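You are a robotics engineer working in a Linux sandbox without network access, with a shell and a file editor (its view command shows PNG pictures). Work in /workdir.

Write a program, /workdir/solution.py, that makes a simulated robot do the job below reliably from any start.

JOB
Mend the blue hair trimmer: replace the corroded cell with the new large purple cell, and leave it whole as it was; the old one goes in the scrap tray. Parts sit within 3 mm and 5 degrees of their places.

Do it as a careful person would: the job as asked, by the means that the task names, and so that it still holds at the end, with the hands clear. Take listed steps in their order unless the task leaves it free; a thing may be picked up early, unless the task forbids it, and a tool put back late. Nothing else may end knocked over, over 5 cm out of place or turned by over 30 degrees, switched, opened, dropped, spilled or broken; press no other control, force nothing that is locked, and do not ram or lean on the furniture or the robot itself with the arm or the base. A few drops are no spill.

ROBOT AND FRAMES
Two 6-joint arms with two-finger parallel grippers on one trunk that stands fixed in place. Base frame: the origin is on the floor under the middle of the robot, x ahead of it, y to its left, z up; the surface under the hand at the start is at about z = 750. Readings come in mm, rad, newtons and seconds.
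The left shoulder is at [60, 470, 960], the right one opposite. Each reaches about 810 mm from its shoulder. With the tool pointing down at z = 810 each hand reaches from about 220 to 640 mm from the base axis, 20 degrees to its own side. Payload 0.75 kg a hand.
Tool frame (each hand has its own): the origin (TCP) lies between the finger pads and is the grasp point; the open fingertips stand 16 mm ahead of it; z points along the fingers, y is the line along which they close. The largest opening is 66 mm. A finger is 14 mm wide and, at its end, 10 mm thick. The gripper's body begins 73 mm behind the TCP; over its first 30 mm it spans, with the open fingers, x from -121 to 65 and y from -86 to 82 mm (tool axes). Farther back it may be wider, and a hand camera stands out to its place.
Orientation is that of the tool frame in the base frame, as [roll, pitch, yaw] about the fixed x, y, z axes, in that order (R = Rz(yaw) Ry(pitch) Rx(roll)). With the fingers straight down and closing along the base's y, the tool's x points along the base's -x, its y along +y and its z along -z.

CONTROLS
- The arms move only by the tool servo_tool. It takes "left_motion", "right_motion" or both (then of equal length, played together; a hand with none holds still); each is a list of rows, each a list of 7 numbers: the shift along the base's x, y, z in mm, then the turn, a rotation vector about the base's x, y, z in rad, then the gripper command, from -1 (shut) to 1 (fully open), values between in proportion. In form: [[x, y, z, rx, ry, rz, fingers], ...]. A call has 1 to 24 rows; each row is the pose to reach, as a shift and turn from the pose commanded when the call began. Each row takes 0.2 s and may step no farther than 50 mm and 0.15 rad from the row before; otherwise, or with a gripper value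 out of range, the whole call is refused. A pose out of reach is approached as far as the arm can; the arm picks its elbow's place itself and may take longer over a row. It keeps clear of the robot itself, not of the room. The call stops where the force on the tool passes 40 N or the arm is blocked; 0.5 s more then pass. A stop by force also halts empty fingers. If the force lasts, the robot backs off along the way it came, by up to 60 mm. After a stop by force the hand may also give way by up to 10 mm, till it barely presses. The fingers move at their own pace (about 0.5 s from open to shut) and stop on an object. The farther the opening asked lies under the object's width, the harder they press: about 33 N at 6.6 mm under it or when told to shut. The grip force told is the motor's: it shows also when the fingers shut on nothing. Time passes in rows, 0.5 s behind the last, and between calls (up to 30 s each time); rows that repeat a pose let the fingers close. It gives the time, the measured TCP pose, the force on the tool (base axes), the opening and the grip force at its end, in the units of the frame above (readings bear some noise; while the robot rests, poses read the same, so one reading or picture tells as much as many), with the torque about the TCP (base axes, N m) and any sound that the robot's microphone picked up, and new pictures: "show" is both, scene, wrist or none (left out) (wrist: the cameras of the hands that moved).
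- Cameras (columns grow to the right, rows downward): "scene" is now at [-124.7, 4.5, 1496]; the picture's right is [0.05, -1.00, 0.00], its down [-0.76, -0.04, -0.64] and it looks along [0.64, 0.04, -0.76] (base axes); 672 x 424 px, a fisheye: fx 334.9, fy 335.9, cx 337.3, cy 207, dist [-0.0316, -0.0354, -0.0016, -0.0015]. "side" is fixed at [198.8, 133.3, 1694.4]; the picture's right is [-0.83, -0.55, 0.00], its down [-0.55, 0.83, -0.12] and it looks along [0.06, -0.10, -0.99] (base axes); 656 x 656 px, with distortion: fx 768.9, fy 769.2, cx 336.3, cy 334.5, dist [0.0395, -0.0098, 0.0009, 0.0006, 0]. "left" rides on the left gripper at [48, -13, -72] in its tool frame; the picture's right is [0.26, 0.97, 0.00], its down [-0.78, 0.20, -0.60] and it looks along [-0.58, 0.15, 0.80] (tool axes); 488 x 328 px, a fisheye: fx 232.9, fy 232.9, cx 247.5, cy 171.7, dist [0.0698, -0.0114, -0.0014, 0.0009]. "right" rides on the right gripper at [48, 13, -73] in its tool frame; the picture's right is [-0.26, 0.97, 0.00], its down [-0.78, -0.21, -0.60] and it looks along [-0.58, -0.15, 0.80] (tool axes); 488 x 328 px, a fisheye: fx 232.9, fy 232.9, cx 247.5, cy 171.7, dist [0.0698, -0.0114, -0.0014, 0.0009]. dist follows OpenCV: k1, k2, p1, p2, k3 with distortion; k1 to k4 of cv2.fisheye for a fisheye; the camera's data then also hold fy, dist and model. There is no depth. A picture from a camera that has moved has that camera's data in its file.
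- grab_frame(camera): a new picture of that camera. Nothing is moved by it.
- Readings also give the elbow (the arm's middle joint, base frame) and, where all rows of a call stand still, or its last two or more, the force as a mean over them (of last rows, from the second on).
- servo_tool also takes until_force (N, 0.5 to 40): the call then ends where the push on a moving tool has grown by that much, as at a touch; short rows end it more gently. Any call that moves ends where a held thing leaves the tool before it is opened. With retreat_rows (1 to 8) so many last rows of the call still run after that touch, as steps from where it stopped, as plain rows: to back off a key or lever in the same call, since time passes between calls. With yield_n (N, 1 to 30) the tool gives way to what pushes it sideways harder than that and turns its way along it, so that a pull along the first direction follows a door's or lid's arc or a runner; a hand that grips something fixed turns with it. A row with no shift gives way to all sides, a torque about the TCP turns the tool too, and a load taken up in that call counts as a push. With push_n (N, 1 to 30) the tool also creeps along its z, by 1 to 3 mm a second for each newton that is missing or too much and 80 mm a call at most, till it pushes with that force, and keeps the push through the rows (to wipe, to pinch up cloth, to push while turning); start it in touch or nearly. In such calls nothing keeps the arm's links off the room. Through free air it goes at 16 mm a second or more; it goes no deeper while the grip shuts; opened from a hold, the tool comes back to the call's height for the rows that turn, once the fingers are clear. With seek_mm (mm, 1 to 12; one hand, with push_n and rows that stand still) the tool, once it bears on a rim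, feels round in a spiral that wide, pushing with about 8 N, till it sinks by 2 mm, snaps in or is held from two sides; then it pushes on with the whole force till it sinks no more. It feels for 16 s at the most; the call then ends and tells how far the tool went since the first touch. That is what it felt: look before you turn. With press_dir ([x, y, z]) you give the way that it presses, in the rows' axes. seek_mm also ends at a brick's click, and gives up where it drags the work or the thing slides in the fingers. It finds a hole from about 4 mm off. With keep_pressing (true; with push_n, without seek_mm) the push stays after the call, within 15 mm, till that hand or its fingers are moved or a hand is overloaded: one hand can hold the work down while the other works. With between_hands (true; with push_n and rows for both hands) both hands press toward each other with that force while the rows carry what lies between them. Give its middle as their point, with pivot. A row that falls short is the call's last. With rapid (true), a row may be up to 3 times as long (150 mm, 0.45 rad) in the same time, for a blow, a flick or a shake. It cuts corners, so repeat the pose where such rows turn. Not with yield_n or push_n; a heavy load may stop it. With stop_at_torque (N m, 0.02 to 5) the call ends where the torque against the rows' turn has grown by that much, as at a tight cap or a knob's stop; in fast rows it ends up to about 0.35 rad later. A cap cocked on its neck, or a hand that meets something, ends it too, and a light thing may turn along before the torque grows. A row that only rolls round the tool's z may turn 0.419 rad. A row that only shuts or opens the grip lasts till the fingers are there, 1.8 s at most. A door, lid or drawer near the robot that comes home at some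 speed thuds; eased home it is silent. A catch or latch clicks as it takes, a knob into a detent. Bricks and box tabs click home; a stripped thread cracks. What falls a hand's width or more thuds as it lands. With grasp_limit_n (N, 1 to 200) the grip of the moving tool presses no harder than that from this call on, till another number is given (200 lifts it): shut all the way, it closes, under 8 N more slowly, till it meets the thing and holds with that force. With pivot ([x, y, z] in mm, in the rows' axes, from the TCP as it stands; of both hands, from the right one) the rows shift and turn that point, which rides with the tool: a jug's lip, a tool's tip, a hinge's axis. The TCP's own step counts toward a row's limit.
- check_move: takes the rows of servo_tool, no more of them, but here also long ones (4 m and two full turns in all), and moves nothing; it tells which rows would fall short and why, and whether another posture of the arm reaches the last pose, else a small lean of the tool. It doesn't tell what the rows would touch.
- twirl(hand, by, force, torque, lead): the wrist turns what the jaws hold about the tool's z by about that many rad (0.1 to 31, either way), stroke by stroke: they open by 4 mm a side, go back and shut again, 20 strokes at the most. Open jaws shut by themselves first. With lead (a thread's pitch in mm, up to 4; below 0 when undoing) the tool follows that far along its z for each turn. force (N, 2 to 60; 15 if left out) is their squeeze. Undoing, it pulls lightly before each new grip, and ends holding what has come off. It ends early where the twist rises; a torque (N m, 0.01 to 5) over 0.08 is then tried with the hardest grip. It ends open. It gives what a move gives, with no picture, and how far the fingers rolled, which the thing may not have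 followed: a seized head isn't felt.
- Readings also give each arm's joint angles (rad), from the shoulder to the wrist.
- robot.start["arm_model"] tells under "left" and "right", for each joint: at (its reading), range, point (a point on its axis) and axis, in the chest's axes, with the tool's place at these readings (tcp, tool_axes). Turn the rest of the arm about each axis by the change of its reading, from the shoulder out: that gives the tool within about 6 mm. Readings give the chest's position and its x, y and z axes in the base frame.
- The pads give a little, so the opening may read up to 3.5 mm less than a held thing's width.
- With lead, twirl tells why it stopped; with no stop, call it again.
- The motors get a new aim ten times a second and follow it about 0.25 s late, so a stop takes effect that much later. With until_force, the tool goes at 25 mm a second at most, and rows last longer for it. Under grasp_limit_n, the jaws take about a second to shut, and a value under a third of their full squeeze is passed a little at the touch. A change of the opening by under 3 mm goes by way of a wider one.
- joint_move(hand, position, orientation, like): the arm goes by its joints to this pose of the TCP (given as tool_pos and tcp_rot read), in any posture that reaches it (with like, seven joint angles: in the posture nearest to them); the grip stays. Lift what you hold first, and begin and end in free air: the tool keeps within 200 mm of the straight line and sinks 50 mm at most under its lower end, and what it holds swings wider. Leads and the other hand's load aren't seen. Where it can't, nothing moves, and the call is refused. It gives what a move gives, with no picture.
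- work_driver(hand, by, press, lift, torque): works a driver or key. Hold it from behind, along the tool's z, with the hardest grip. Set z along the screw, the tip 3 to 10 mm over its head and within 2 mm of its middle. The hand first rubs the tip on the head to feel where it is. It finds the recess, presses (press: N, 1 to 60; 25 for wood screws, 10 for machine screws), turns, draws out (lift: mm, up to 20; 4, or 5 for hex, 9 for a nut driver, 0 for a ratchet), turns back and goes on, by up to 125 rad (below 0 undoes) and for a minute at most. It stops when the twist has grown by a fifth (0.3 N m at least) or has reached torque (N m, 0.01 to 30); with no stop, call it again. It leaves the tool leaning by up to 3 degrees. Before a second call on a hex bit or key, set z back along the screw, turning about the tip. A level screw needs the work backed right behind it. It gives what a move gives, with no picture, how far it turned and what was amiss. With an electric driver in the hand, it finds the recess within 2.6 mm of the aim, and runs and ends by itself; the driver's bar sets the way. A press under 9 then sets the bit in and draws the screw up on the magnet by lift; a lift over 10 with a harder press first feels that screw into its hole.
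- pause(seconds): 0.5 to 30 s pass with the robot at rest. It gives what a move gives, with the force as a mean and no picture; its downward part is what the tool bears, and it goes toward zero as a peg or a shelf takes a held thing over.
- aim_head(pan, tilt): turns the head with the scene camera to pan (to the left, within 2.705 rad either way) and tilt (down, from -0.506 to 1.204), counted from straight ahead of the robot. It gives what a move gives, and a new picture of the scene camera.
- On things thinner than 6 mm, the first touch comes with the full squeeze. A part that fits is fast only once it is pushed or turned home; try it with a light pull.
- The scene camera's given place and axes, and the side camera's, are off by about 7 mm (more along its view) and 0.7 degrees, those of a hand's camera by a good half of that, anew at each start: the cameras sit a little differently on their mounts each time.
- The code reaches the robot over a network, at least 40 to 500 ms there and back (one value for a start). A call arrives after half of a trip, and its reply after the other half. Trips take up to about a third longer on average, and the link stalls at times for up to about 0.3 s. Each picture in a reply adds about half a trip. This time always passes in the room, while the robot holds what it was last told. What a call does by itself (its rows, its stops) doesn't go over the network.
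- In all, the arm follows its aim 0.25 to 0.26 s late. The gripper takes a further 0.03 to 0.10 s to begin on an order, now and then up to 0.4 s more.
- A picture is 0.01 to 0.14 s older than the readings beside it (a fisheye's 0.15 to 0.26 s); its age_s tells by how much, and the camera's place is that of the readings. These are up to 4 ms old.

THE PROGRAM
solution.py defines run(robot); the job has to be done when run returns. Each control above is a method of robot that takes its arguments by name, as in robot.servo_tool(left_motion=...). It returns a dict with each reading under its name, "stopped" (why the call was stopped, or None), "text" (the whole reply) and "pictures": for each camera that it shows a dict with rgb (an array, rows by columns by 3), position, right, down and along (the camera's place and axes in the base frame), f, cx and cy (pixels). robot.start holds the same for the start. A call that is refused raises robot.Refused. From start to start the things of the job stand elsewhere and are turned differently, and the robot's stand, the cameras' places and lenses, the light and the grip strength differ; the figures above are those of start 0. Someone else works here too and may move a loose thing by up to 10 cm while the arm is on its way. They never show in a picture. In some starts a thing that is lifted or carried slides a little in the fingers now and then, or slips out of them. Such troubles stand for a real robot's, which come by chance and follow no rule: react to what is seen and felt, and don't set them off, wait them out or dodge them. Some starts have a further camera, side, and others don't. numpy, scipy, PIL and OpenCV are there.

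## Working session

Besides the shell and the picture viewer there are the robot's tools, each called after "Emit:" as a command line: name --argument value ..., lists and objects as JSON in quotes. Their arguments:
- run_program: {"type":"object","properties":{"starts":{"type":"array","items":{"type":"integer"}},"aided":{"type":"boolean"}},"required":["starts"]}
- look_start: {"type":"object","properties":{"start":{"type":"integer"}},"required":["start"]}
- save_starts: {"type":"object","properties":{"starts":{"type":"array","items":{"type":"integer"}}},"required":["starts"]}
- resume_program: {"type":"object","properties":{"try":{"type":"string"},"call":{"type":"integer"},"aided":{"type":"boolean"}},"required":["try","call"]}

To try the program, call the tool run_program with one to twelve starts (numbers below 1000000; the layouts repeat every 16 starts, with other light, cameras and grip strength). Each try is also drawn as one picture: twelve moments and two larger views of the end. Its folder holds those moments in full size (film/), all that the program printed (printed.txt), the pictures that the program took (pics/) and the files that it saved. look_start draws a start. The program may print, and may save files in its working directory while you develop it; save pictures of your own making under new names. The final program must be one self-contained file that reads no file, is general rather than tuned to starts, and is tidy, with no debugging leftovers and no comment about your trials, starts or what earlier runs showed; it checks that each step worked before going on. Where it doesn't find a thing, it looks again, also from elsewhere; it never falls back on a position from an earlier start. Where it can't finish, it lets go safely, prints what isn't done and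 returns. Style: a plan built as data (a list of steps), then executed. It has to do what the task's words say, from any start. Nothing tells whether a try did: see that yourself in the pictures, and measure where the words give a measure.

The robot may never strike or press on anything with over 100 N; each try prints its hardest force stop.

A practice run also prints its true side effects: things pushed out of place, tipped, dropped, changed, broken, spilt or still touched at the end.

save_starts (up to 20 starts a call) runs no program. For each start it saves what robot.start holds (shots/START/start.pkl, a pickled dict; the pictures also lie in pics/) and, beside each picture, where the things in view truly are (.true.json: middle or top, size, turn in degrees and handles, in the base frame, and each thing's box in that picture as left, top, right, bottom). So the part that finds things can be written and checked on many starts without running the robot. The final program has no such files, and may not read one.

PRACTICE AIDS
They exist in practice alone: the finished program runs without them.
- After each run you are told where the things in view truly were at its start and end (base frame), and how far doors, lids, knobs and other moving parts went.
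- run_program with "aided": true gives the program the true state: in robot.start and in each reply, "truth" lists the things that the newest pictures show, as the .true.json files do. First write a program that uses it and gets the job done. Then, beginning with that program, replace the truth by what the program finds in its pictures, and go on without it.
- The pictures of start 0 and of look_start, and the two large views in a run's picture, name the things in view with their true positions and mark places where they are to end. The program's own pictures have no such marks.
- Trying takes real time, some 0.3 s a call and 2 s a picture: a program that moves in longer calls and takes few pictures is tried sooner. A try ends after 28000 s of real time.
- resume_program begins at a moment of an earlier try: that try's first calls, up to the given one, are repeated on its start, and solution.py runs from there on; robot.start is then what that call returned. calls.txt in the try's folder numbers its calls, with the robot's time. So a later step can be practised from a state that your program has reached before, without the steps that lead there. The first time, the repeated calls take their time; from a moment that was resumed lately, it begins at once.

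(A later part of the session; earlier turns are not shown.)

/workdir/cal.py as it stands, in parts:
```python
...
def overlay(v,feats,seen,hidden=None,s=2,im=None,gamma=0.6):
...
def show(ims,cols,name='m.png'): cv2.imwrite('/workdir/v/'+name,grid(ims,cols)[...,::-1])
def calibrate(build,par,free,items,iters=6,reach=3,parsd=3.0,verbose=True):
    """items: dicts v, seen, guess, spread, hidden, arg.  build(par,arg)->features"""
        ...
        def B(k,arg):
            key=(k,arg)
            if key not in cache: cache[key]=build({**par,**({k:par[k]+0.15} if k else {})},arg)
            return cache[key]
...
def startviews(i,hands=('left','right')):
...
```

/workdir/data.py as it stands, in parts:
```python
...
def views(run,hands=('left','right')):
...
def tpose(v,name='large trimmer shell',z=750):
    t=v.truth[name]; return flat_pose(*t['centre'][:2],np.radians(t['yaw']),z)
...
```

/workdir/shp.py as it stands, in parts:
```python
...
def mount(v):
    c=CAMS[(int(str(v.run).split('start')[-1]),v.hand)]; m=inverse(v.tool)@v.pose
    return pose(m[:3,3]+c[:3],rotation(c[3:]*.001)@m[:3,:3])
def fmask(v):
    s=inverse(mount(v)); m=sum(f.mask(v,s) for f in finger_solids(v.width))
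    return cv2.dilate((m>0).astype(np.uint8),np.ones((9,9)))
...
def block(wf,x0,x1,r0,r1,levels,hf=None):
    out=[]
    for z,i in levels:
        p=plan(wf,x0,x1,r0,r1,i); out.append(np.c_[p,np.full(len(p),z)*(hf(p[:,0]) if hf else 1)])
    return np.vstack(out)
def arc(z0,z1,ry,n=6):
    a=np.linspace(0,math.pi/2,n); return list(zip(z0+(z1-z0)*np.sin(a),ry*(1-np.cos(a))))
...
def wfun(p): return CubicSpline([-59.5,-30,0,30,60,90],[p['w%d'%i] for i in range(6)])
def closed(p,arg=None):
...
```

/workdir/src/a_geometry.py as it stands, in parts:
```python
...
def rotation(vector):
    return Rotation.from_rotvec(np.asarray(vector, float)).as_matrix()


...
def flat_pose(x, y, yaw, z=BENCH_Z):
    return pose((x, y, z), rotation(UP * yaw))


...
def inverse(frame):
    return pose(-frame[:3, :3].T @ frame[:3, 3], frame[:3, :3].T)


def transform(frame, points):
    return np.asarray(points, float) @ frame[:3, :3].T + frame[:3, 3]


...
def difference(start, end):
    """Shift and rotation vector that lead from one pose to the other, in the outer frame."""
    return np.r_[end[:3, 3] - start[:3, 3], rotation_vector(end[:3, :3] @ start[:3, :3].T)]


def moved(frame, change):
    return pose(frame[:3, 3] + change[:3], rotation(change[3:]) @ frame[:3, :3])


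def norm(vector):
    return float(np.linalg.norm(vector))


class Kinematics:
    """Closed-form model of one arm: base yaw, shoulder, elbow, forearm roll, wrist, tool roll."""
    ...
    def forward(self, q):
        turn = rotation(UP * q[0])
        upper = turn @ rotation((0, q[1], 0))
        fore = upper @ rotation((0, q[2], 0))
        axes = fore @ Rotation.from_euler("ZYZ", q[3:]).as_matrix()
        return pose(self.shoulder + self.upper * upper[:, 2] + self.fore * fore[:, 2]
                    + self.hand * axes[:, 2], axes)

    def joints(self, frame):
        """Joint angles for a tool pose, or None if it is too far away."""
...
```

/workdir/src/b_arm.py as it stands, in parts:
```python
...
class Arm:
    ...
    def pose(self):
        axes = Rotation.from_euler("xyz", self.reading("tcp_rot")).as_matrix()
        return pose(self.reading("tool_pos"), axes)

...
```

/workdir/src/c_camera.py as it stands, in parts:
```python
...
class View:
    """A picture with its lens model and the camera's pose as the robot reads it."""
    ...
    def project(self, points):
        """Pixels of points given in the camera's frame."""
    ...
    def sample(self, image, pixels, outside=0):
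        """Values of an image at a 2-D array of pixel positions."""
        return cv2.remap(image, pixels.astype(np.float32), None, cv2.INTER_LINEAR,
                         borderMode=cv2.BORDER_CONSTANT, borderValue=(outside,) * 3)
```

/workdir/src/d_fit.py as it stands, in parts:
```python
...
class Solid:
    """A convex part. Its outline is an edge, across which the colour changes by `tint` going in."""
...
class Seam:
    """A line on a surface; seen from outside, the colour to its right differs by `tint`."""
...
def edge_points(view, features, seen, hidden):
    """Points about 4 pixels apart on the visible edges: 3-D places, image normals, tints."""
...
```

View /workdir/v/m.png

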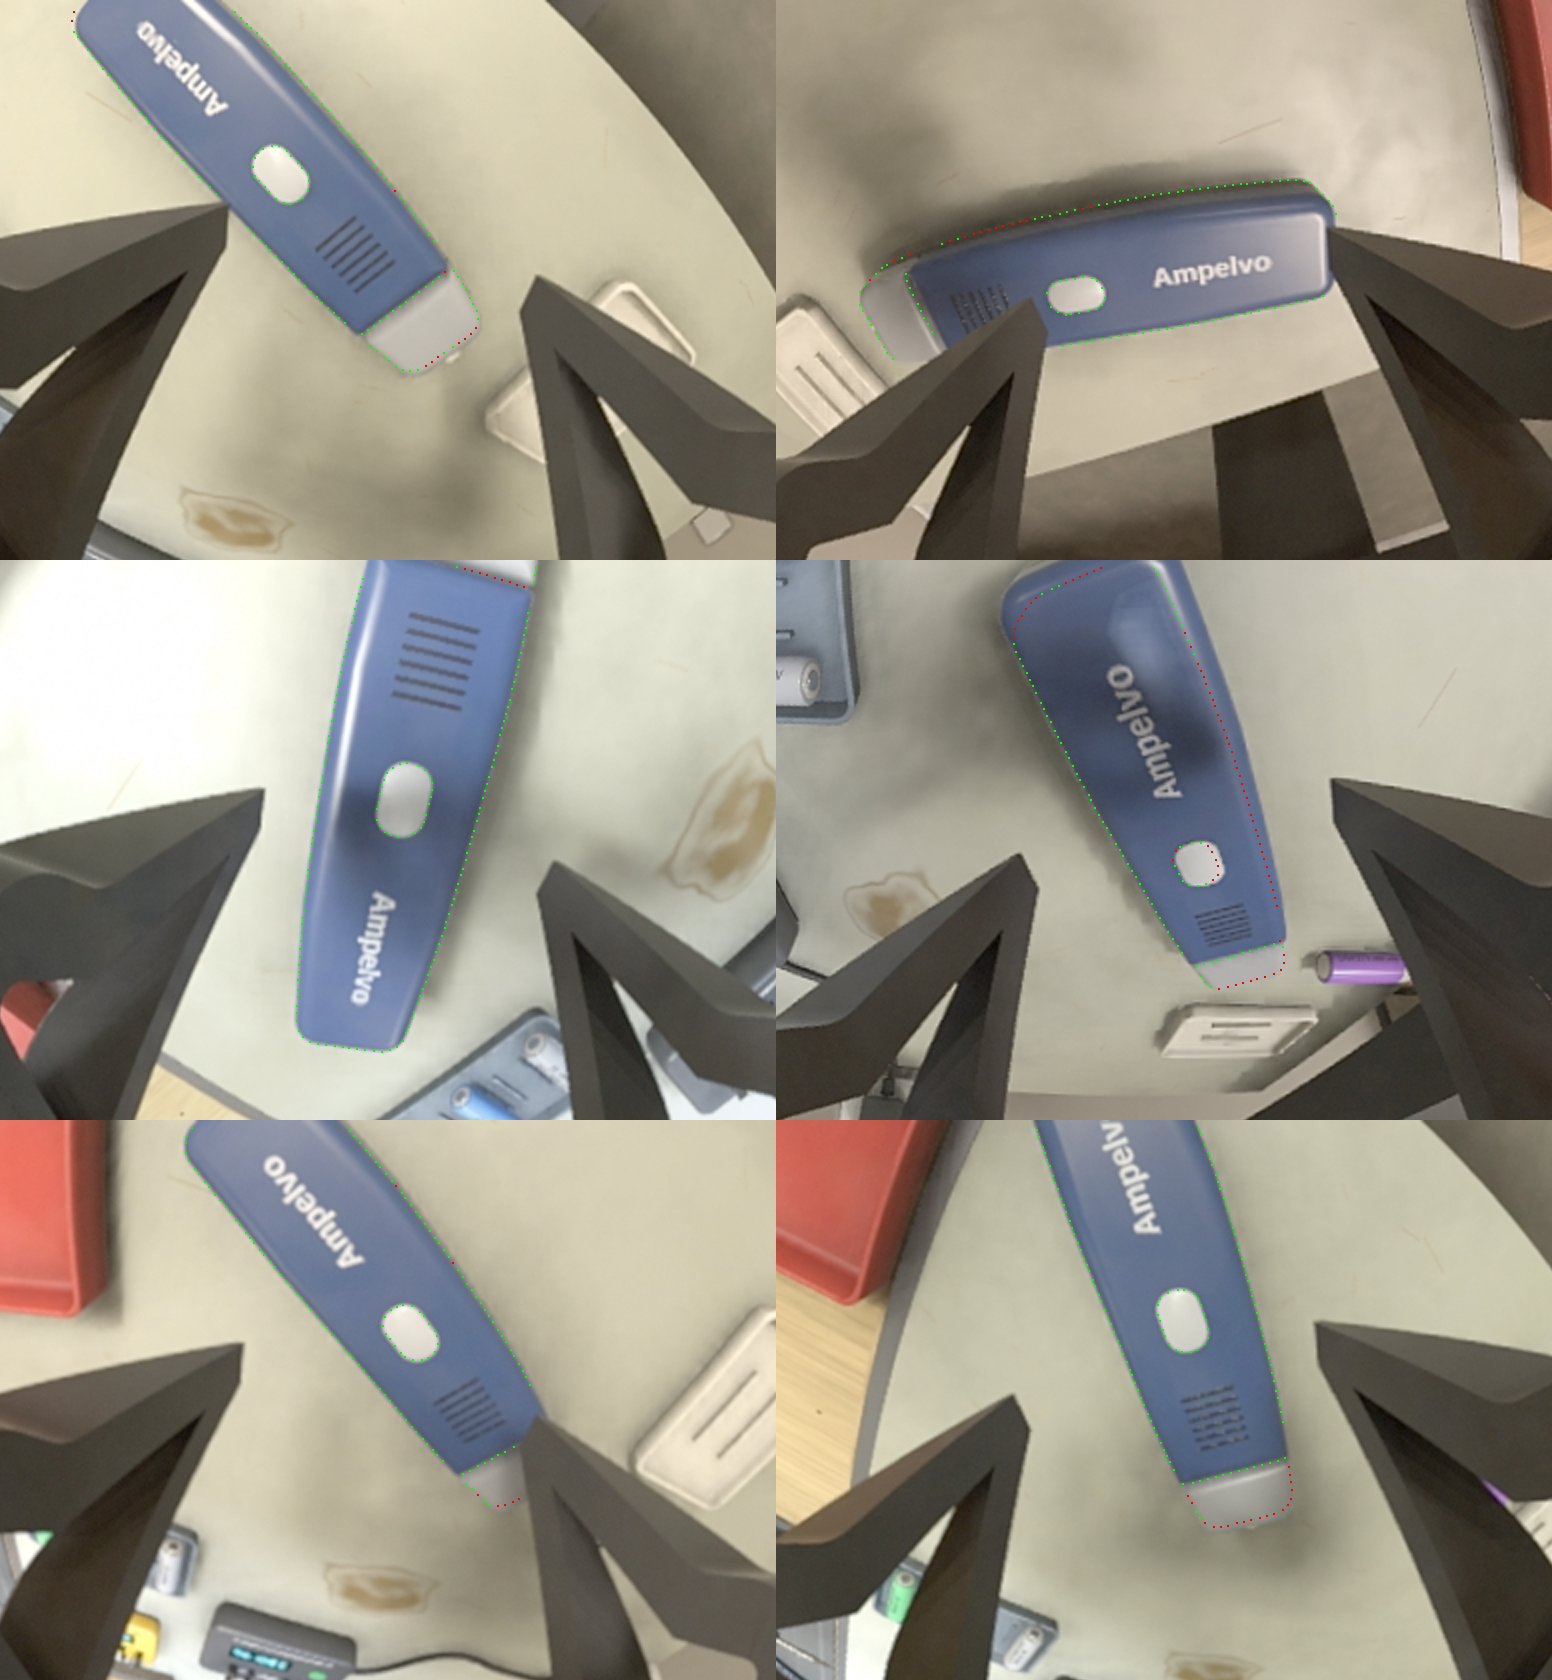

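```bash
cd /workdir && cat > t5.py <<'E'
from shp import *
S=pickle.load(open('seen.pkl','rb')); cache={}; rows=[]
par=pickle.load(open('par.pkl','rb')); F=closed(par)
for run,call,hand,seen,g in S:
    if run not in cache: cache[run]={(v.call,v.hand):v for v in views(run)}
    v=cache[run][call,hand]; seen,sh,n=fit(v,F,seen,[15,15,10,.2,.2,.2],fmask(v),reaches=(3,3,2.5))
    if sh<0.75: continue
    true=tpose(v)@inverse(seen)@inverse(mount(v)); e=difference(v.tool,true); K=Kinematics(v.start,hand); q=K.joints(v.tool); dq=(K.joints(true)-q)
    rows.append((run,hand,e,q,dq))
for key in sorted(set((r[0],r[1]) for r in rows)):
    R=[r for r in rows if r[:2]==key]; E=np.array([r[2] for r in R]); D=np.array([r[4] for r in R])*1e3
    print(key[0][4:],key[1][0],len(R),'pos',E[:,:3].mean(0),E[:,:3].std(0),'deg',np.degrees(E[:,3:].mean(0)),np.degrees(E[:,3:].std(0)),'dq',D.mean(0).round(0),D.std(0).round(0))
for r in rows:
    if r[:2]==('011_start14','right'): print(r[3].round(2)*57.3,r[2][:3],np.degrees(r[2][3:]),r[4]*1e3)
E
python t5.py
```

```text
Traceback (most recent call last):
  File "/workdir/t5.py", line 8, in <module>
    true=tpose(v)@inverse(seen)@inverse(mount(v)); e=difference(v.tool,true); K=Kinematics(v.start,hand); q=K.joints(v.tool); dq=(K.joints(true)-q)
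                                                                                                                                  ~~~~~~~~~~~~~~^~
TypeError: unsupported operand type(s) for -: 'NoneType' and 'float'
```

```bash
cd /workdir && sed -i 's/; dq=(K.joints(true)-q)/; dq=(K.joints(true)-q) if K.joints(true) is not None else q*0/' t5.py && python t5.py
```

```text
start14 l 14 pos [-0.2  0.1  2.2] [0.8 1.1 0.8] deg [-0.   0.6  4.1] [0.9 0.9 0.5] dq [  0.  -1.  -6.  -3.  10. -71.] [ 6. 19. 38. 14. 31. 15.]
start14 r 15 pos [-0.1 -1.2  0.6] [1.1 1.  0.9] deg [0.5 0.5 0.7] [0.6 0.9 0.8] dq [ -7.  -7.  11.  22.  -7. -30.] [ 5. 12. 26. 16. 22. 19.]
start3 l 15 pos [ 0.6 -0.4  1.4] [1.2 1.3 1.5] deg [ 0.9 -1.1 -3. ] [0.8 0.5 1.1] dq [-9. -1. -1. 26.  4. 36.] [ 4. 17. 34. 11. 30. 15.]
start3 r 8 pos [ 0.3  0.  -2.9] [2.3 2.2 1.2] deg [-1.8  0.2 -3.2] [1.5 1.1 0.6] dq [  7.   3.   0. -25.  -2.  67.] [ 7.  9. 21. 15. 19. 34.]
start1 l 5 pos [3.4 4.7 2.3] [1.  0.3 0.9] deg [-1.5  2.3  2.5] [0.6 0.5 0.3] dq [ 25.   6. -15. -47.  23. -10.] [ 3. 16. 33.  9. 27.  4.]
start10 l 2 pos [6.2 9.1 5.6] [0.1 2.8 6.5] deg [-3.9  5.4  3.4] [1.1 0.4 1.2] dq [  50.  -33.   59. -126.  -17.   28.] [ 1. 18. 38.  1. 22. 13.]
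start10 r 5 pos [ 1.   2.9 -0. ] [1.2 1.  0.4] deg [0.6 0.1 2.8] [0.7 0.7 0.7] dq [ -1.   7. -12.   8.  -1. -51.] [ 6. 14. 26. 13. 25. 15.]
start2 l 6 pos [0.3 5.2 3.7] [1.8 1.9 3.6] deg [1.2 1.9 1.2] [2.  1.2 1.7] dq [  9.  15. -46. -15.  73.   1.] [ 9. 32. 77. 25. 79. 20.]
start2 r 1 pos [-1.3  1.4  1.9] [0. 0. 0.] deg [ 2.  -1.2  1.1] [0. 0. 0.] dq [ -2. -31.  64.  28. -64. -47.] [0. 0. 0. 0. 0. 0.]
start5 l 4 pos [-1.6 -6.7 -1.7] [1.8 0.9 1.9] deg [ 0.9 -2.8 -0.3] [0.4 1.  0.2] dq [-26.   8. -12.  48. -17. -25.] [ 5. 27. 55. 10. 45. 11.]
start5 r 1 pos [ 2.9 -3.7  0.7] [0. 0. 0.] deg [ 1.  -0.9 -3.7] [0. 0. 0.] dq [-6. -8. 14. -5. -3. 65.] [0. 0. 0. 0. 0. 0.]
start6 l 4 pos [-0.5  2.7  1.5] [0.8 1.2 0.6] deg [-0.9  2.8  2.3] [0.2 0.4 0.6] dq [ 22.   4. -11. -50.  27.  -1.] [ 2.  8. 13.  3. 11. 14.]
start6 r 2 pos [  6.9 -13.2  -2.5] [1.3 0.8 0.4] deg [-3.2 -0.3 -2.3] [0.1 0.6 0.5] dq [ -8.  14. -23. -33.  64.  22.] [ 5.  9. 19.  9. 16.  0.]
start7 l 4 pos [-0.6 -5.5  0.1] [0.9 1.1 1. ] deg [-0.9 -0.3 -1.5] [0.7 0.5 0.7] dq [ -5.   2.  -4.  -6. -15.  22.] [ 4. 10. 22.  5. 26. 14.]
start8 l 1 pos [-0.8 -0.5 -3.2] [0. 0. 0.] deg [ 1.9 -1.4  0.3] [0. 0. 0.] dq [-16.  15. -17.  54.  21. -38.] [0. 0. 0. 0. 0. 0.]
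start8 r 5 pos [ 2.3 -4.1 -3. ] [0.5 1.6 0.4] deg [-1.3  0.8 -4.6] [0.8 0.8 0.5] dq [ -7.  26. -39.  -3.  39.  74.] [ 5. 27. 51. 12. 40.  8.]
start9 l 2 pos [-0.  -0.1 -4.2] [1.5 1.2 0.8] deg [ 1.7 -2.9 -4.2] [0.5 0.4 0.9] dq [-10.   8.  -4.  41.  -2.  55.] [ 2.  1.  5.  5.  8. 16.]
start9 r 5 pos [-0.2  7.7  0.1] [4.3 2.1 2.9] deg [-3.7 -4.8  4.7] [2.2 1.4 0.8] dq [  53.   15.  -23. -132.    4.   34.] [19. 14. 42. 45. 44. 48.]
[  57.3   57.3   49.3  -16.6   60.2 -127.2] [-1.1 -3.5 -0. ] [1.1 0.4 0.2] [ -7.6 -25.1  47.   14.7 -37.9  -5.6]
[ 47.6  48.7  68.2  11.5  46.4 -32.7] [ 0.7 -0.1  0.3] [0.6 0.3 0.9] [ -6.9   0.7  -0.4  22.9   0.7 -34.5]
[49.9 59.6 49.9  9.2 55.6 99.1] [ 0.3 -1.6  1.5] [1.  1.  1.4] [-13.4  -3.9   5.2  41.    4.2 -52.8]
[ 57.9  74.5  21.8 -13.8  89.4 111.7] [-0.  -2.6 -1.2] [0.  1.4 0.8] [ -8.9  -2.4   6.4  19.3   3.1 -25.6]
[  49.3   63.    37.2   -1.7   79.1 -120.9] [-0.4 -0.1 -0.4] [-0.7  1.3  1. ] [ -2.8  23.7 -44.5   9.4  43.6 -23.6]
[ 49.3  56.2  53.9  12.6  52.7 134.7] [ 0.2 -1.6  0.4] [-0.1 -0.8  2.6] [ -3.3  -3.9   6.1   5.1  -0.1 -53.8]
[ 47.6  49.9  63.6  14.3  48.1 142.7] [-0.8 -1.5  1.6] [ 0.7 -0.5  0.6] [ -2.7 -13.8  23.2  12.7 -19.9 -25.6]
[ 48.1  60.2  45.3   5.7  68.8 -44.1] [-0.9 -0.4  1.2] [0.5 0.  0.8] [ -2.2  -9.6  15.    9.6 -10.2 -19.2]
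[ 48.7  55.6  54.4   9.2  55.6 -32.1] [0.3 0.1 0.8] [0.8 0.3 0.9] [ -6.8  -2.2   3.9  23.5  -3.9 -33.5]
[ 51.   64.7  33.2  -1.7  85.4 -31.5] [-0.7 -1.6 -0.2] [1.2 0.7 1. ] [ -8.6 -19.2  36.9  21.8 -26.3 -28. ]
[ 48.7  55.6  56.2  10.9  52.7 146.7] [-0.8 -1.3  1.5] [ 0.6 -0.5  0.6] [ -1.8 -14.7  25.4   8.5 -22.1 -20.3]
[ 67.   51.6  71.1 -39.   50.4  89.4] [ 3.5 -1.4  1.4] [-0.7  2.5 -0.7] [-19.    7.7 -38.2  71.1  32.9 -70.7]
[ 48.7  55.   57.3  12.6  50.4 145.5] [-0.5 -1.4  1.5] [ 0.6 -0.5  0.6] [ -2.4 -13.8  24.    9.8 -20.8 -22.1]
[ 52.1  69.9  26.4  -4.6  88.2 -40.7] [-1.4 -0.7 -0.8] [ 1.4  0.7 -1. ] [ -7.6 -24.8  49.5  25.1 -35.9  10.1]
[ 51.   64.7  41.8   6.9  62.5 -29.2] [ 0.3 -0.1  1.1] [1.1 0.5 1. ] [ -8.5  -6.1  11.   28.4  -9.9 -37.1]
```

```bash
cd /workdir && cat > t6.py <<'E'
from data import *
np.set_printoptions(precision=3)
def jac(K,q):
    f=K.forward(q); return np.stack([difference(f,K.forward(q+1e-5*e))/1e-5 for e in np.eye(6)],1)
def commands(run):
    st,log=pickle.load(open(f'runs/{run}/log.pkl','rb')); cmd={}; out=[]
    for i,(f,k,r) in enumerate(log):
        if f=='joint_move': cmd[k['hand']]=pose(k['position'],Rotation.from_euler('xyz',k['orientation']).as_matrix())
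        if f=='servo_tool':
            for h in('left','right'):
                if h+'_motion' in k and cmd.get(h) is not None:
                    cmd[h]=moved(cmd[h],np.array(k[h+'_motion'][-1][:6]))
                    if r['stopped'] or 'out of reach' in r['text']: cmd[h]=None; continue
                    K=Kinematics(st,h); P=pose(r[h+'_tool_pos'],Rotation.from_euler('xyz',r[h+'_tcp_rot']).as_matrix()); q=K.joints(P); qc=K.joints(cmd[h])
                    if q is None or qc is None: continue
                    J=jac(K,q); J[:3]/=1000; W=np.r_[r.get(h+'_mean force',r[h+'_force']),r[h+'_wrist_torque']]
                    out.append((i,h,qc-q,J.T@W,W,q))
    return out
if __name__=='__main__':
  for run in('011_start14','011_start3','008_start13','012_start5'):
    o=commands(run)
    for h in('left','right'):
        L=np.array([x[2] for x in o if x[1]==h]); T=np.array([x[3] for x in o if x[1]==h])
        if len(L)<5: continue
        print(run,h,len(L),' | '.join('%.1f %.2f r%.2f'%(*np.polyfit(L[:,j],T[:,j],1),np.corrcoef(L[:,j],T[:,j])[0,1]) for j in range(6)))
  for x in commands('008_start13'):
    if 25<x[0]<36: print(x[0],x[1],(x[2]*1e3).round(0),x[3].round(2),x[4].round(1))
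E
python t6.py
```

```text
011_start14 left 41 0.7 0.00 r0.01 | 20.5 0.69 r0.53 | -114.8 -0.87 r-0.55 | -7.1 -0.02 r-0.41 | 8.5 -0.19 r0.03 | 0.4 0.00 r0.09
011_start14 right 46 28.2 -0.04 r0.22 | 8.8 0.40 r0.38 | -172.8 -1.34 r-0.79 | -7.6 0.00 r-0.35 | 130.9 -0.07 r0.49 | -2.1 -0.01 r-0.25
011_start3 left 39 3.9 -0.11 r0.04 | 15.4 0.50 r0.49 | -104.3 -0.97 r-0.63 | -4.1 0.00 r-0.15 | 109.1 -0.18 r0.48 | -0.7 0.00 r-0.12
011_start3 right 33 -6.2 -0.06 r-0.07 | 12.5 0.52 r0.42 | -55.4 -0.33 r-0.35 | -7.9 -0.01 r-0.32 | 36.3 -0.01 r0.15 | -2.2 -0.01 r-0.36
012_start5 left 11 43.8 0.00 r0.29 | -18.6 -0.31 r-0.55 | -176.0 -1.20 r-0.82 | -2.2 -0.03 r-0.13 | 166.5 -0.06 r0.54 | -0.9 -0.01 r-0.28
012_start5 right 10 -16.1 -0.12 r-0.13 | -23.1 -0.23 r-0.24 | -127.3 -0.59 r-0.97 | 5.8 0.06 r0.39 | 154.9 0.59 r0.58 | -2.4 0.00 r-0.41
```

```bash
cd /workdir && cat > t7.py <<'E'
from t6 import *
for runs in(['011_start14'],['011_start3'],['012_start5','012_start6','012_start1','012_start2','012_start9']):
    o=[x for r in runs for x in commands(r)]
    L=np.array([x[2] for x in o]); T=np.array([x[3] for x in o]); Q=np.array([x[5] for x in o]); K=Kinematics(pickle.load(open('shots/0/start.pkl','rb')),'left')
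    Z=np.array([(rotation(-UP*q[0])@K.forward(q)[:3,:3])[0] for q in Q])
    for j in range(6):
        A=np.c_[L[:,j],np.ones(len(L))]
        if j in(1,2,4): A=np.c_[A,np.sin(Q[:,1]),np.sin(Q[:,1]+Q[:,2]),Z]
        c=np.linalg.lstsq(A,T[:,j],rcond=None)[0]; print(runs[0],j,c.round(2),'res %.2f of %.2f'%((A@c-T[:,j]).std(),T[:,j].std()),'lead sd',L[:,j].std().round(4))
st,log=pickle.load(open('runs/008_start13/log.pkl','rb'))
print(log[30][2]['text'])
E
python t7.py
```

```text
011_start14 0 [17.38 -0.02] res 0.27 of 0.27 lead sd 0.0021
011_start14 1 [20.6   3.7   0.63 -3.66  0.04  0.1   0.19] res 0.36 of 0.47 lead sd 0.0154
011_start14 2 [-136.73   -9.4    -0.24    8.81   -0.2     0.25    0.5 ] res 1.10 of 1.53 lead sd 0.0072
011_start14 3 [-6.66 -0.01] res 0.07 of 0.08 lead sd 0.004
011_start14 4 [ 71.43 -11.27  -0.25  11.73  -0.1    0.25   1.  ] res 1.19 of 1.29 lead sd 0.0049
011_start14 5 [-0.32 -0.  ] res 0.03 of 0.03 lead sd 0.0045
011_start3 0 [-2.47 -0.09] res 0.32 of 0.32 lead sd 0.0033
011_start3 1 [22.12  1.96  0.76 -2.01 -0.17 -0.05  0.02] res 0.34 of 0.45 lead sd 0.0148
011_start3 2 [-63.98  -5.71  -0.1    5.68   0.18  -0.12  -0.6 ] res 1.30 of 1.54 lead sd 0.0096
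011_start3 3 [-6.83 -0.  ] res 0.09 of 0.10 lead sd 0.0037
011_start3 4 [44.92 -4.71 -0.11  5.13  0.21  0.06 -0.26] res 1.17 of 1.27 lead sd 0.0055
011_start3 5 [-1.46 -0.  ] res 0.03 of 0.03 lead sd 0.0047
012_start5 0 [-1.93  0.01] res 0.23 of 0.23 lead sd 0.0027
012_start5 1 [ 3.71 -2.36  0.49  2.54 -0.01  0.2   0.26] res 0.33 of 0.51 lead sd 0.01
012_start5 2 [-134.53   -1.81    0.14    1.1     0.31    0.48   -0.01] res 0.62 of 1.11 lead sd 0.0067
012_start5 3 [0.94 0.01] res 0.09 of 0.09 lead sd 0.0054
012_start5 4 [50.91 -1.37  0.87  1.16  0.21  0.36  0.62] res 0.65 of 0.79 lead sd 0.0039
012_start5 5 [-2.04  0.  ] res 0.03 of 0.03 lead sd 0.0072
t: 53.4
left_tool_pos: [374.7, 46.8, 772.2]
left_tcp_rot: [-3.128, 0.808, 1.681]
left_force: [-1.6, -3.8, 4.4]
left_mean force: [-0.74, -3.35, 5.18]
left_wrist_torque: [-0.12, -0.04, 0.09]
left_width: 43.3
left_grasp_force: 32.4
left_joint angles: [0.747, 0.688, 0.0, 1.833, 1.641, 0.506, -2.196]
left_elbow: [233.8, 310.3, 1150.9]
right_tool_pos: [376.8, -20.2, 795.0]
right_tcp_rot: [-3.088, -0.251, 1.665]
right_force: [4.6, 8.1, -14.9]
right_mean force: [4.25, 8.17, -14.16]
right_wrist_torque: [0.04, -0.2, -0.14]
right_width: 45.0
right_grasp_force: 33.1
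right_joint angles: [0.88, 0.794, 0.0, 1.264, 0.265, 0.96, 2.21]
right_elbow: [221.6, -275.1, 1129.7]
right joints allow a turn about the tool's z of: [0.698, -5.236]
chest position: [-0.1, -0.1, 960.0]
chest axes: [[1.0, 0.0, 0.0], [0.0, 1.0, 0.0], [0.0, 0.0, 1.0]]
head pan, tilt: [-0.236, 0.829]
```

```bash
cd /workdir && cat >> shp.py <<'E'
def search(v,F,g,hid,R=18,Y=(-6,-3,0,3,6),top=1):
    P,N,T=edge_points(v,F,g,hid)
    if len(P)<30: return None
    k=T.any(1); P,N,T=P[k][::2],N[k][::2],T[k][::2]; out=[]
    S=np.stack(np.meshgrid(np.arange(-R,R+.1,2),np.arange(-R,R+.1,2),[0]),-1).reshape(-1,3)
    for yaw in np.radians(Y):
        px=v.project(transform(g,(P@rotation(UP*yaw).T)[None]+S[:,None]))
        c=np.clip(((v.sample(v.tone,px+3*N)-v.sample(v.tone,px-3*N))*T).sum(2),-1,2).mean(1)
        out.append((c.max(),g@pose(S[c.argmax()],rotation(UP*yaw))))
    return max(out,key=lambda x:x[0])[1]
def cyl(x0,x1,r,z=0,n=32):
    a=np.linspace(0,2*math.pi,n,endpoint=False); return np.vstack([np.c_[np.full(n,x),r*np.cos(a),z+r*np.sin(a)] for x in(x0,x1)])
def ringseam(x,r,z,tint,sg=1):
    a=np.linspace(0,2*math.pi,33)[::sg]; n=np.c_[0*a,np.cos(a),np.sin(a)]; return Seam(n*r+(x,0,z),n,tint)
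LESS_GREEN=(0.3,-1.0,0.4)
def cell(p,arg=None):
    W=Solid(cyl(p['c0'],p['cb'],p['cr'])); P=Solid(cyl(p['cb'],p['c1'],p['cr']),LESS_GREEN)
    P.behind=[Solid(cyl(p['c0'],p['cb']+1,p['cr']))]; W.behind=[Solid(cyl(p['cb']-1,p['c1'],p['cr']))]
    return [P,W,ringseam(p['cb'],p['cr'],0,(0,-1,0),-1)]
E
cat > t8.py <<'E'
from shp import *
par=dict(c0=-32.5,c1=32.5,cb=-17,cr=9); F=cell(par); items=[]
vs=[]
for r in('011_start14','011_start3'): vs+=[v for v in views(r) if v.call>3]
for i in (1,2,5,6,7,8,9,10): vs+=[v for v in views(f'012_start{i}') if v.call>0]
sp_=set()
for v in vs:
    if 'large purple cell' not in v.truth or v.width<60: continue
    if (v.run,tuple(v.tool[:3,3].round(-0))) in sp_: continue
    sp_.add((v.run,tuple(v.tool[:3,3].round(-0))))
    g=inverse(v.tool@mount(v))@tpose(v,'large purple cell',759)
    if norm(g[:3,3])>220 or g[2,3]/norm(g[:3,3])<0.75: continue
    hid=fmask(v); s=search(v,F,g,hid)
    if s is None: continue
    sp=[15,15,6,.001,.04,.1]; seen,sh,n=fit(v,F,s,sp,hid,reaches=(6,4,3,3))
    items.append(dict(v=v,guess=s,seen=seen,spread=sp,hidden=hid,sh=sh,n=n,g=g))
print(len(items),np.round([I['sh'] for I in items],2)*100)
items=[I for I in items if I['sh']>0.5 and I['n']>25]
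par=calibrate(cell,par,['cb','cr','c0'],items,iters=5,reach=3,parsd=2)
F=cell(par); ims=[]
for I in items[::max(1,len(items)//12)][:12]:
    im=overlay(I['v'],F,I['seen'],I['hidden'],s=3); c=(I['v'].project(I['seen'][:3,3])*3).astype(int)
    ims.append(cv2.getRectSubPix(im,(400,400),(float(c[0]),float(c[1]))))
show(ims,4)
E
time python t8.py
```

```text
37 [ 82.  90.  96.  92.  88.  87.  98.  97.  91.  90.  88.  89.  91.  86.  82.  92.  79.  71.  98. 100.  78.  88.  15.   0.   7.  95.  93.  51.  86.  90.  90.  91.  89.
  91.  98.  90.  94.]
0 rms 0.288  wsum 0.686 step 0.77
4 rms 0.260  wsum 0.737 step 0.03
cb=-17.44(0.32) cr=8.89(0.06) c0=-31.54(0.41)
real	0m9.305s
user	0m6.093s
sys	0m3.017s
```

View /workdir/v/m.png

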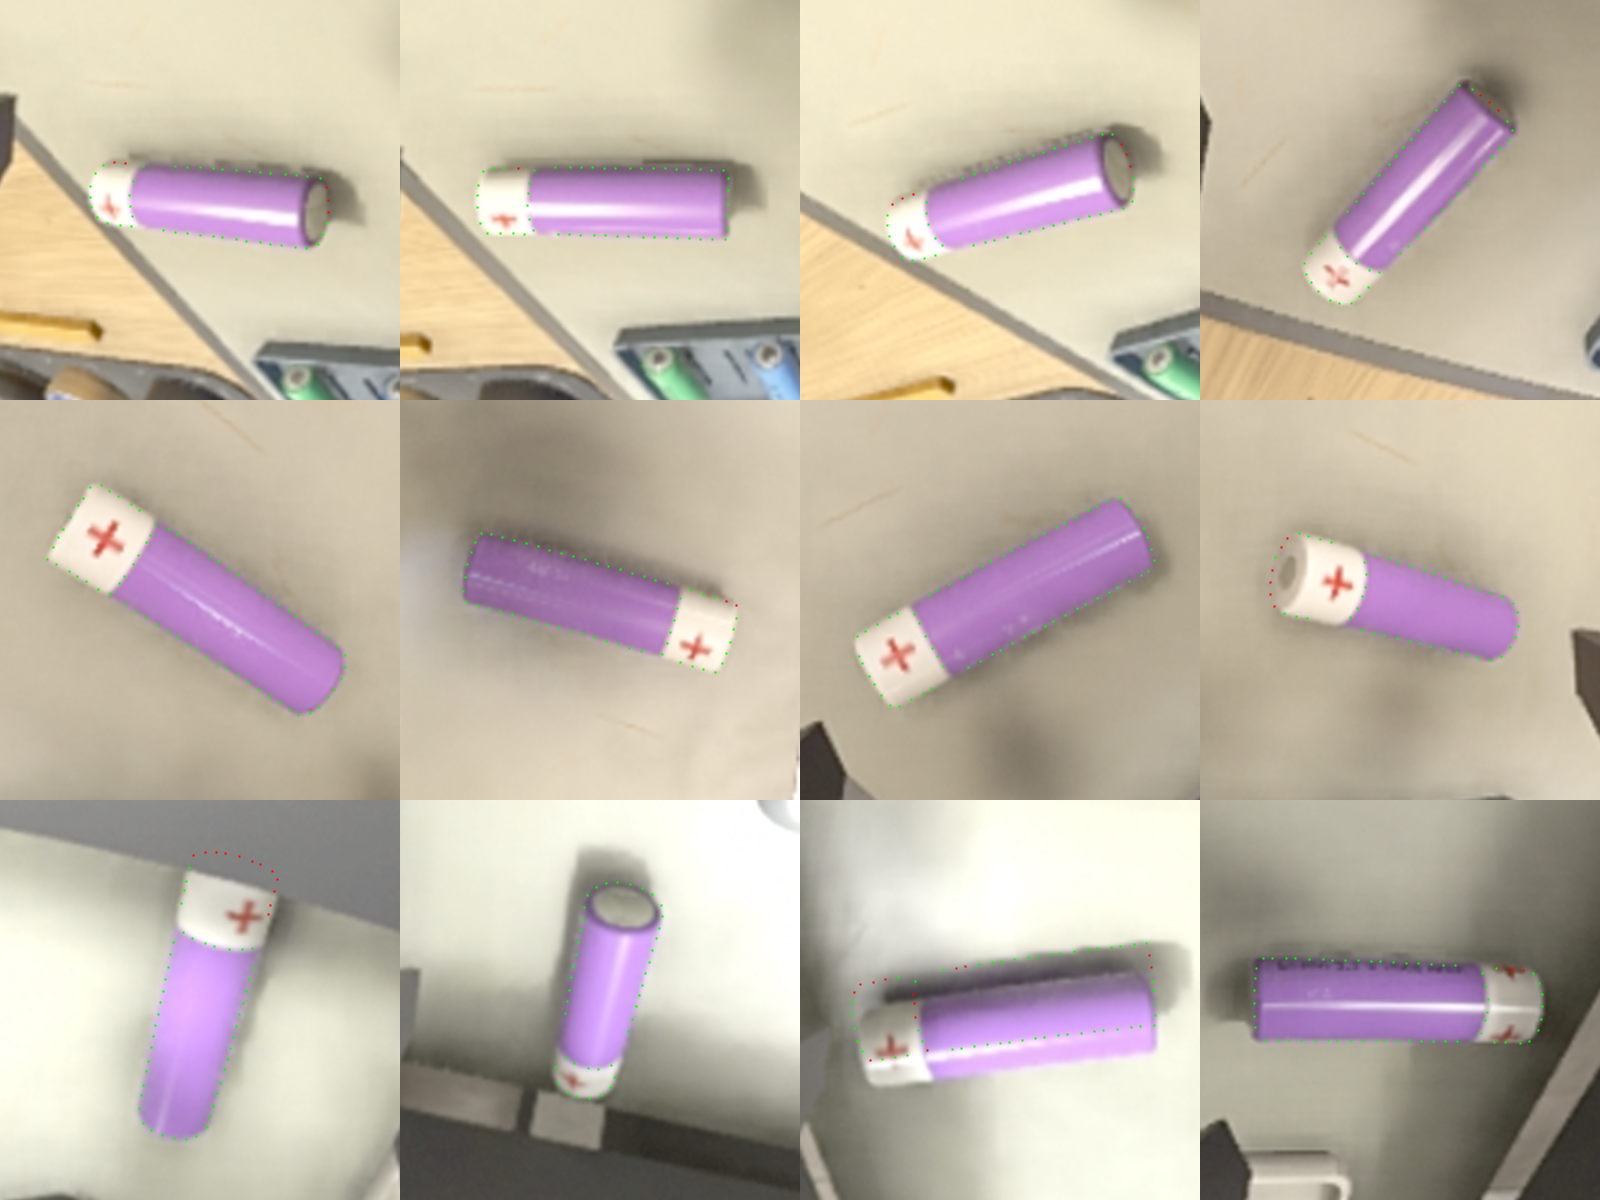

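```bash
cd /workdir && sed -i 's/^LESS_GREEN=.*/LESS_GREEN=(0.7,-1.5,0.8)/' shp.py && cat >> shp.py <<'E'
OPAR=dict(split=11,cx=52.5,cz=13,m0=-50,m1=-12,mw=13.5,mz=23,mr=8,dw=0)
def motor(p):
    a=np.linspace(0,math.pi/2,6); yz=np.vstack([np.c_[p['mw']-p['mr']+p['mr']*np.cos(a),p['mz']-p['mr']+p['mr']*np.sin(a)],[[p['mw'],p['mz']-12]]]); yz=np.vstack([yz,yz*(-1,1)])
    return np.vstack([np.c_[np.full(len(yz),x),yz] for x in(p['m0'],p['m1'])])
def opened(p,arg=True):
    wf0=wfun(p); wf=lambda x:wf0(x)+p['dw']; top=arc(28-p['rtz'],28,p['rty']); bot=arc(p['rbz'],0,p['rby'])
    body=block(wf,p['xs'],p['xt'],0,p['rp'],bot+[(p['split'],0)])
    wn=lambda x:np.interp(x,[-88,-59.5],[p['wn0'],p['wn1']]); hn=lambda x:np.interp(x,[-88,-59.5],[p['hn0'],p['hn1']])/28
    nose=np.vstack([block(wn,p['xn'],p['xs'],p['rn'],0,top,hn),block(wn,p['xn'],p['xs'],p['rn'],0,bot)])
    M=Solid(motor(p),(1/3,)*3); B=Solid(body,DARKER); N=Solid(nose); C=Solid(cyl(p['cx']-31.7,p['cx']+32.5,8.9,p['cz']),(0.6,0,0.3))
    B.behind=[Solid(nose+(1.5,0,0)),M,C]; N.behind=[Solid(body+(-1.5,0,0)),M]; M.behind=[N]
    a=np.linspace(-0.0,math.pi/2,6); w=p['wn1']; h=p['hn1']
    half=np.c_[np.full(6,p['xs']),w-p['rty']+p['rty']*np.cos(a),h-p['rtz']+p['rtz']*np.sin(a)]; nn=np.c_[0*a,np.cos(a),np.sin(a)]
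    seam=Seam(np.vstack([half*(1,-1,1),half[::-1]]),np.vstack([nn*(1,-1,1),nn[::-1]]),DARKER)
    return [B,N,seam,M]+([C,ringseam(p['cx']-17.4,8.9,p['cz'],(0.3,-1.2,0.3),-1)] if arg else [])
E
cat > t9.py <<'E'
from shp import *
par={**pickle.load(open('par.pkl','rb')),**OPAR}; F=opened(par); items=[]
import json
st=pickle.load(open('shots/13/start.pkl','rb'))
for f in sorted(glob.glob('runs/009_start13/pics/0[567]*_left.png')):
    j=json.load(open(f[:-3]+'json')); j['rgb']=cv2.imread(f)[...,::-1]; v=View(j); v.hand='left'; v.run='009_start13'; v.width=66
    v0=startviews(13,('left',))[0]; v.tool=v.pose@inverse(v0.pose)@v0.tool
    g=inverse(v.tool@mount(v))@flat_pose(381,-27,np.radians(-82)); hid=fmask(v); s=search(v,F,g,hid)
    if s is None: continue
    sp=[15,15,10,.06,.06,.08]; seen,sh,n=fit(v,F,s,sp,hid,reaches=(8,6,4,3,3))
    items.append(dict(v=v,guess=s,seen=seen,spread=sp,hidden=hid,sh=sh,n=n,g=g,arg=True))
print(len(items),np.round([I['sh'] for I in items],2)*100)
par=calibrate(opened,par,list(OPAR),items,iters=8,reach=4,parsd=3)
pickle.dump(par,open('opar.pkl','wb'))
F=opened(par); ims=[]
for I in [items[i] for i in(0,2,5,6,7,8)]:
    im=overlay(I['v'],F,I['seen'],I['hidden'],s=2,gamma=0.45); c=(I['v'].project(transform(I['seen'],(20,0,10)))*2).astype(int)
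    ims.append(cv2.getRectSubPix(im,(600,460),(float(c[0]),float(max(c[1],230)))))
show(ims,3)
E
time python t9.py
```

```text
10 [76. 79. 81. 85. 85. 85. 71. 83. 77. 74.]
0 rms 0.413  wsum 0.684 step 1.05
7 rms 0.384  wsum 0.734 step 0.21
split=12.63(0.50) cx=51.07(0.26) cz=16.73(0.32) m0=-47.04(0.23) m1=-11.40(0.24) mw=13.13(0.10) mz=26.56(0.52) mr=8.56(0.82) dw=-0.36(0.07)
real	0m6.998s
user	0m6.898s
sys	0m0.227s
```

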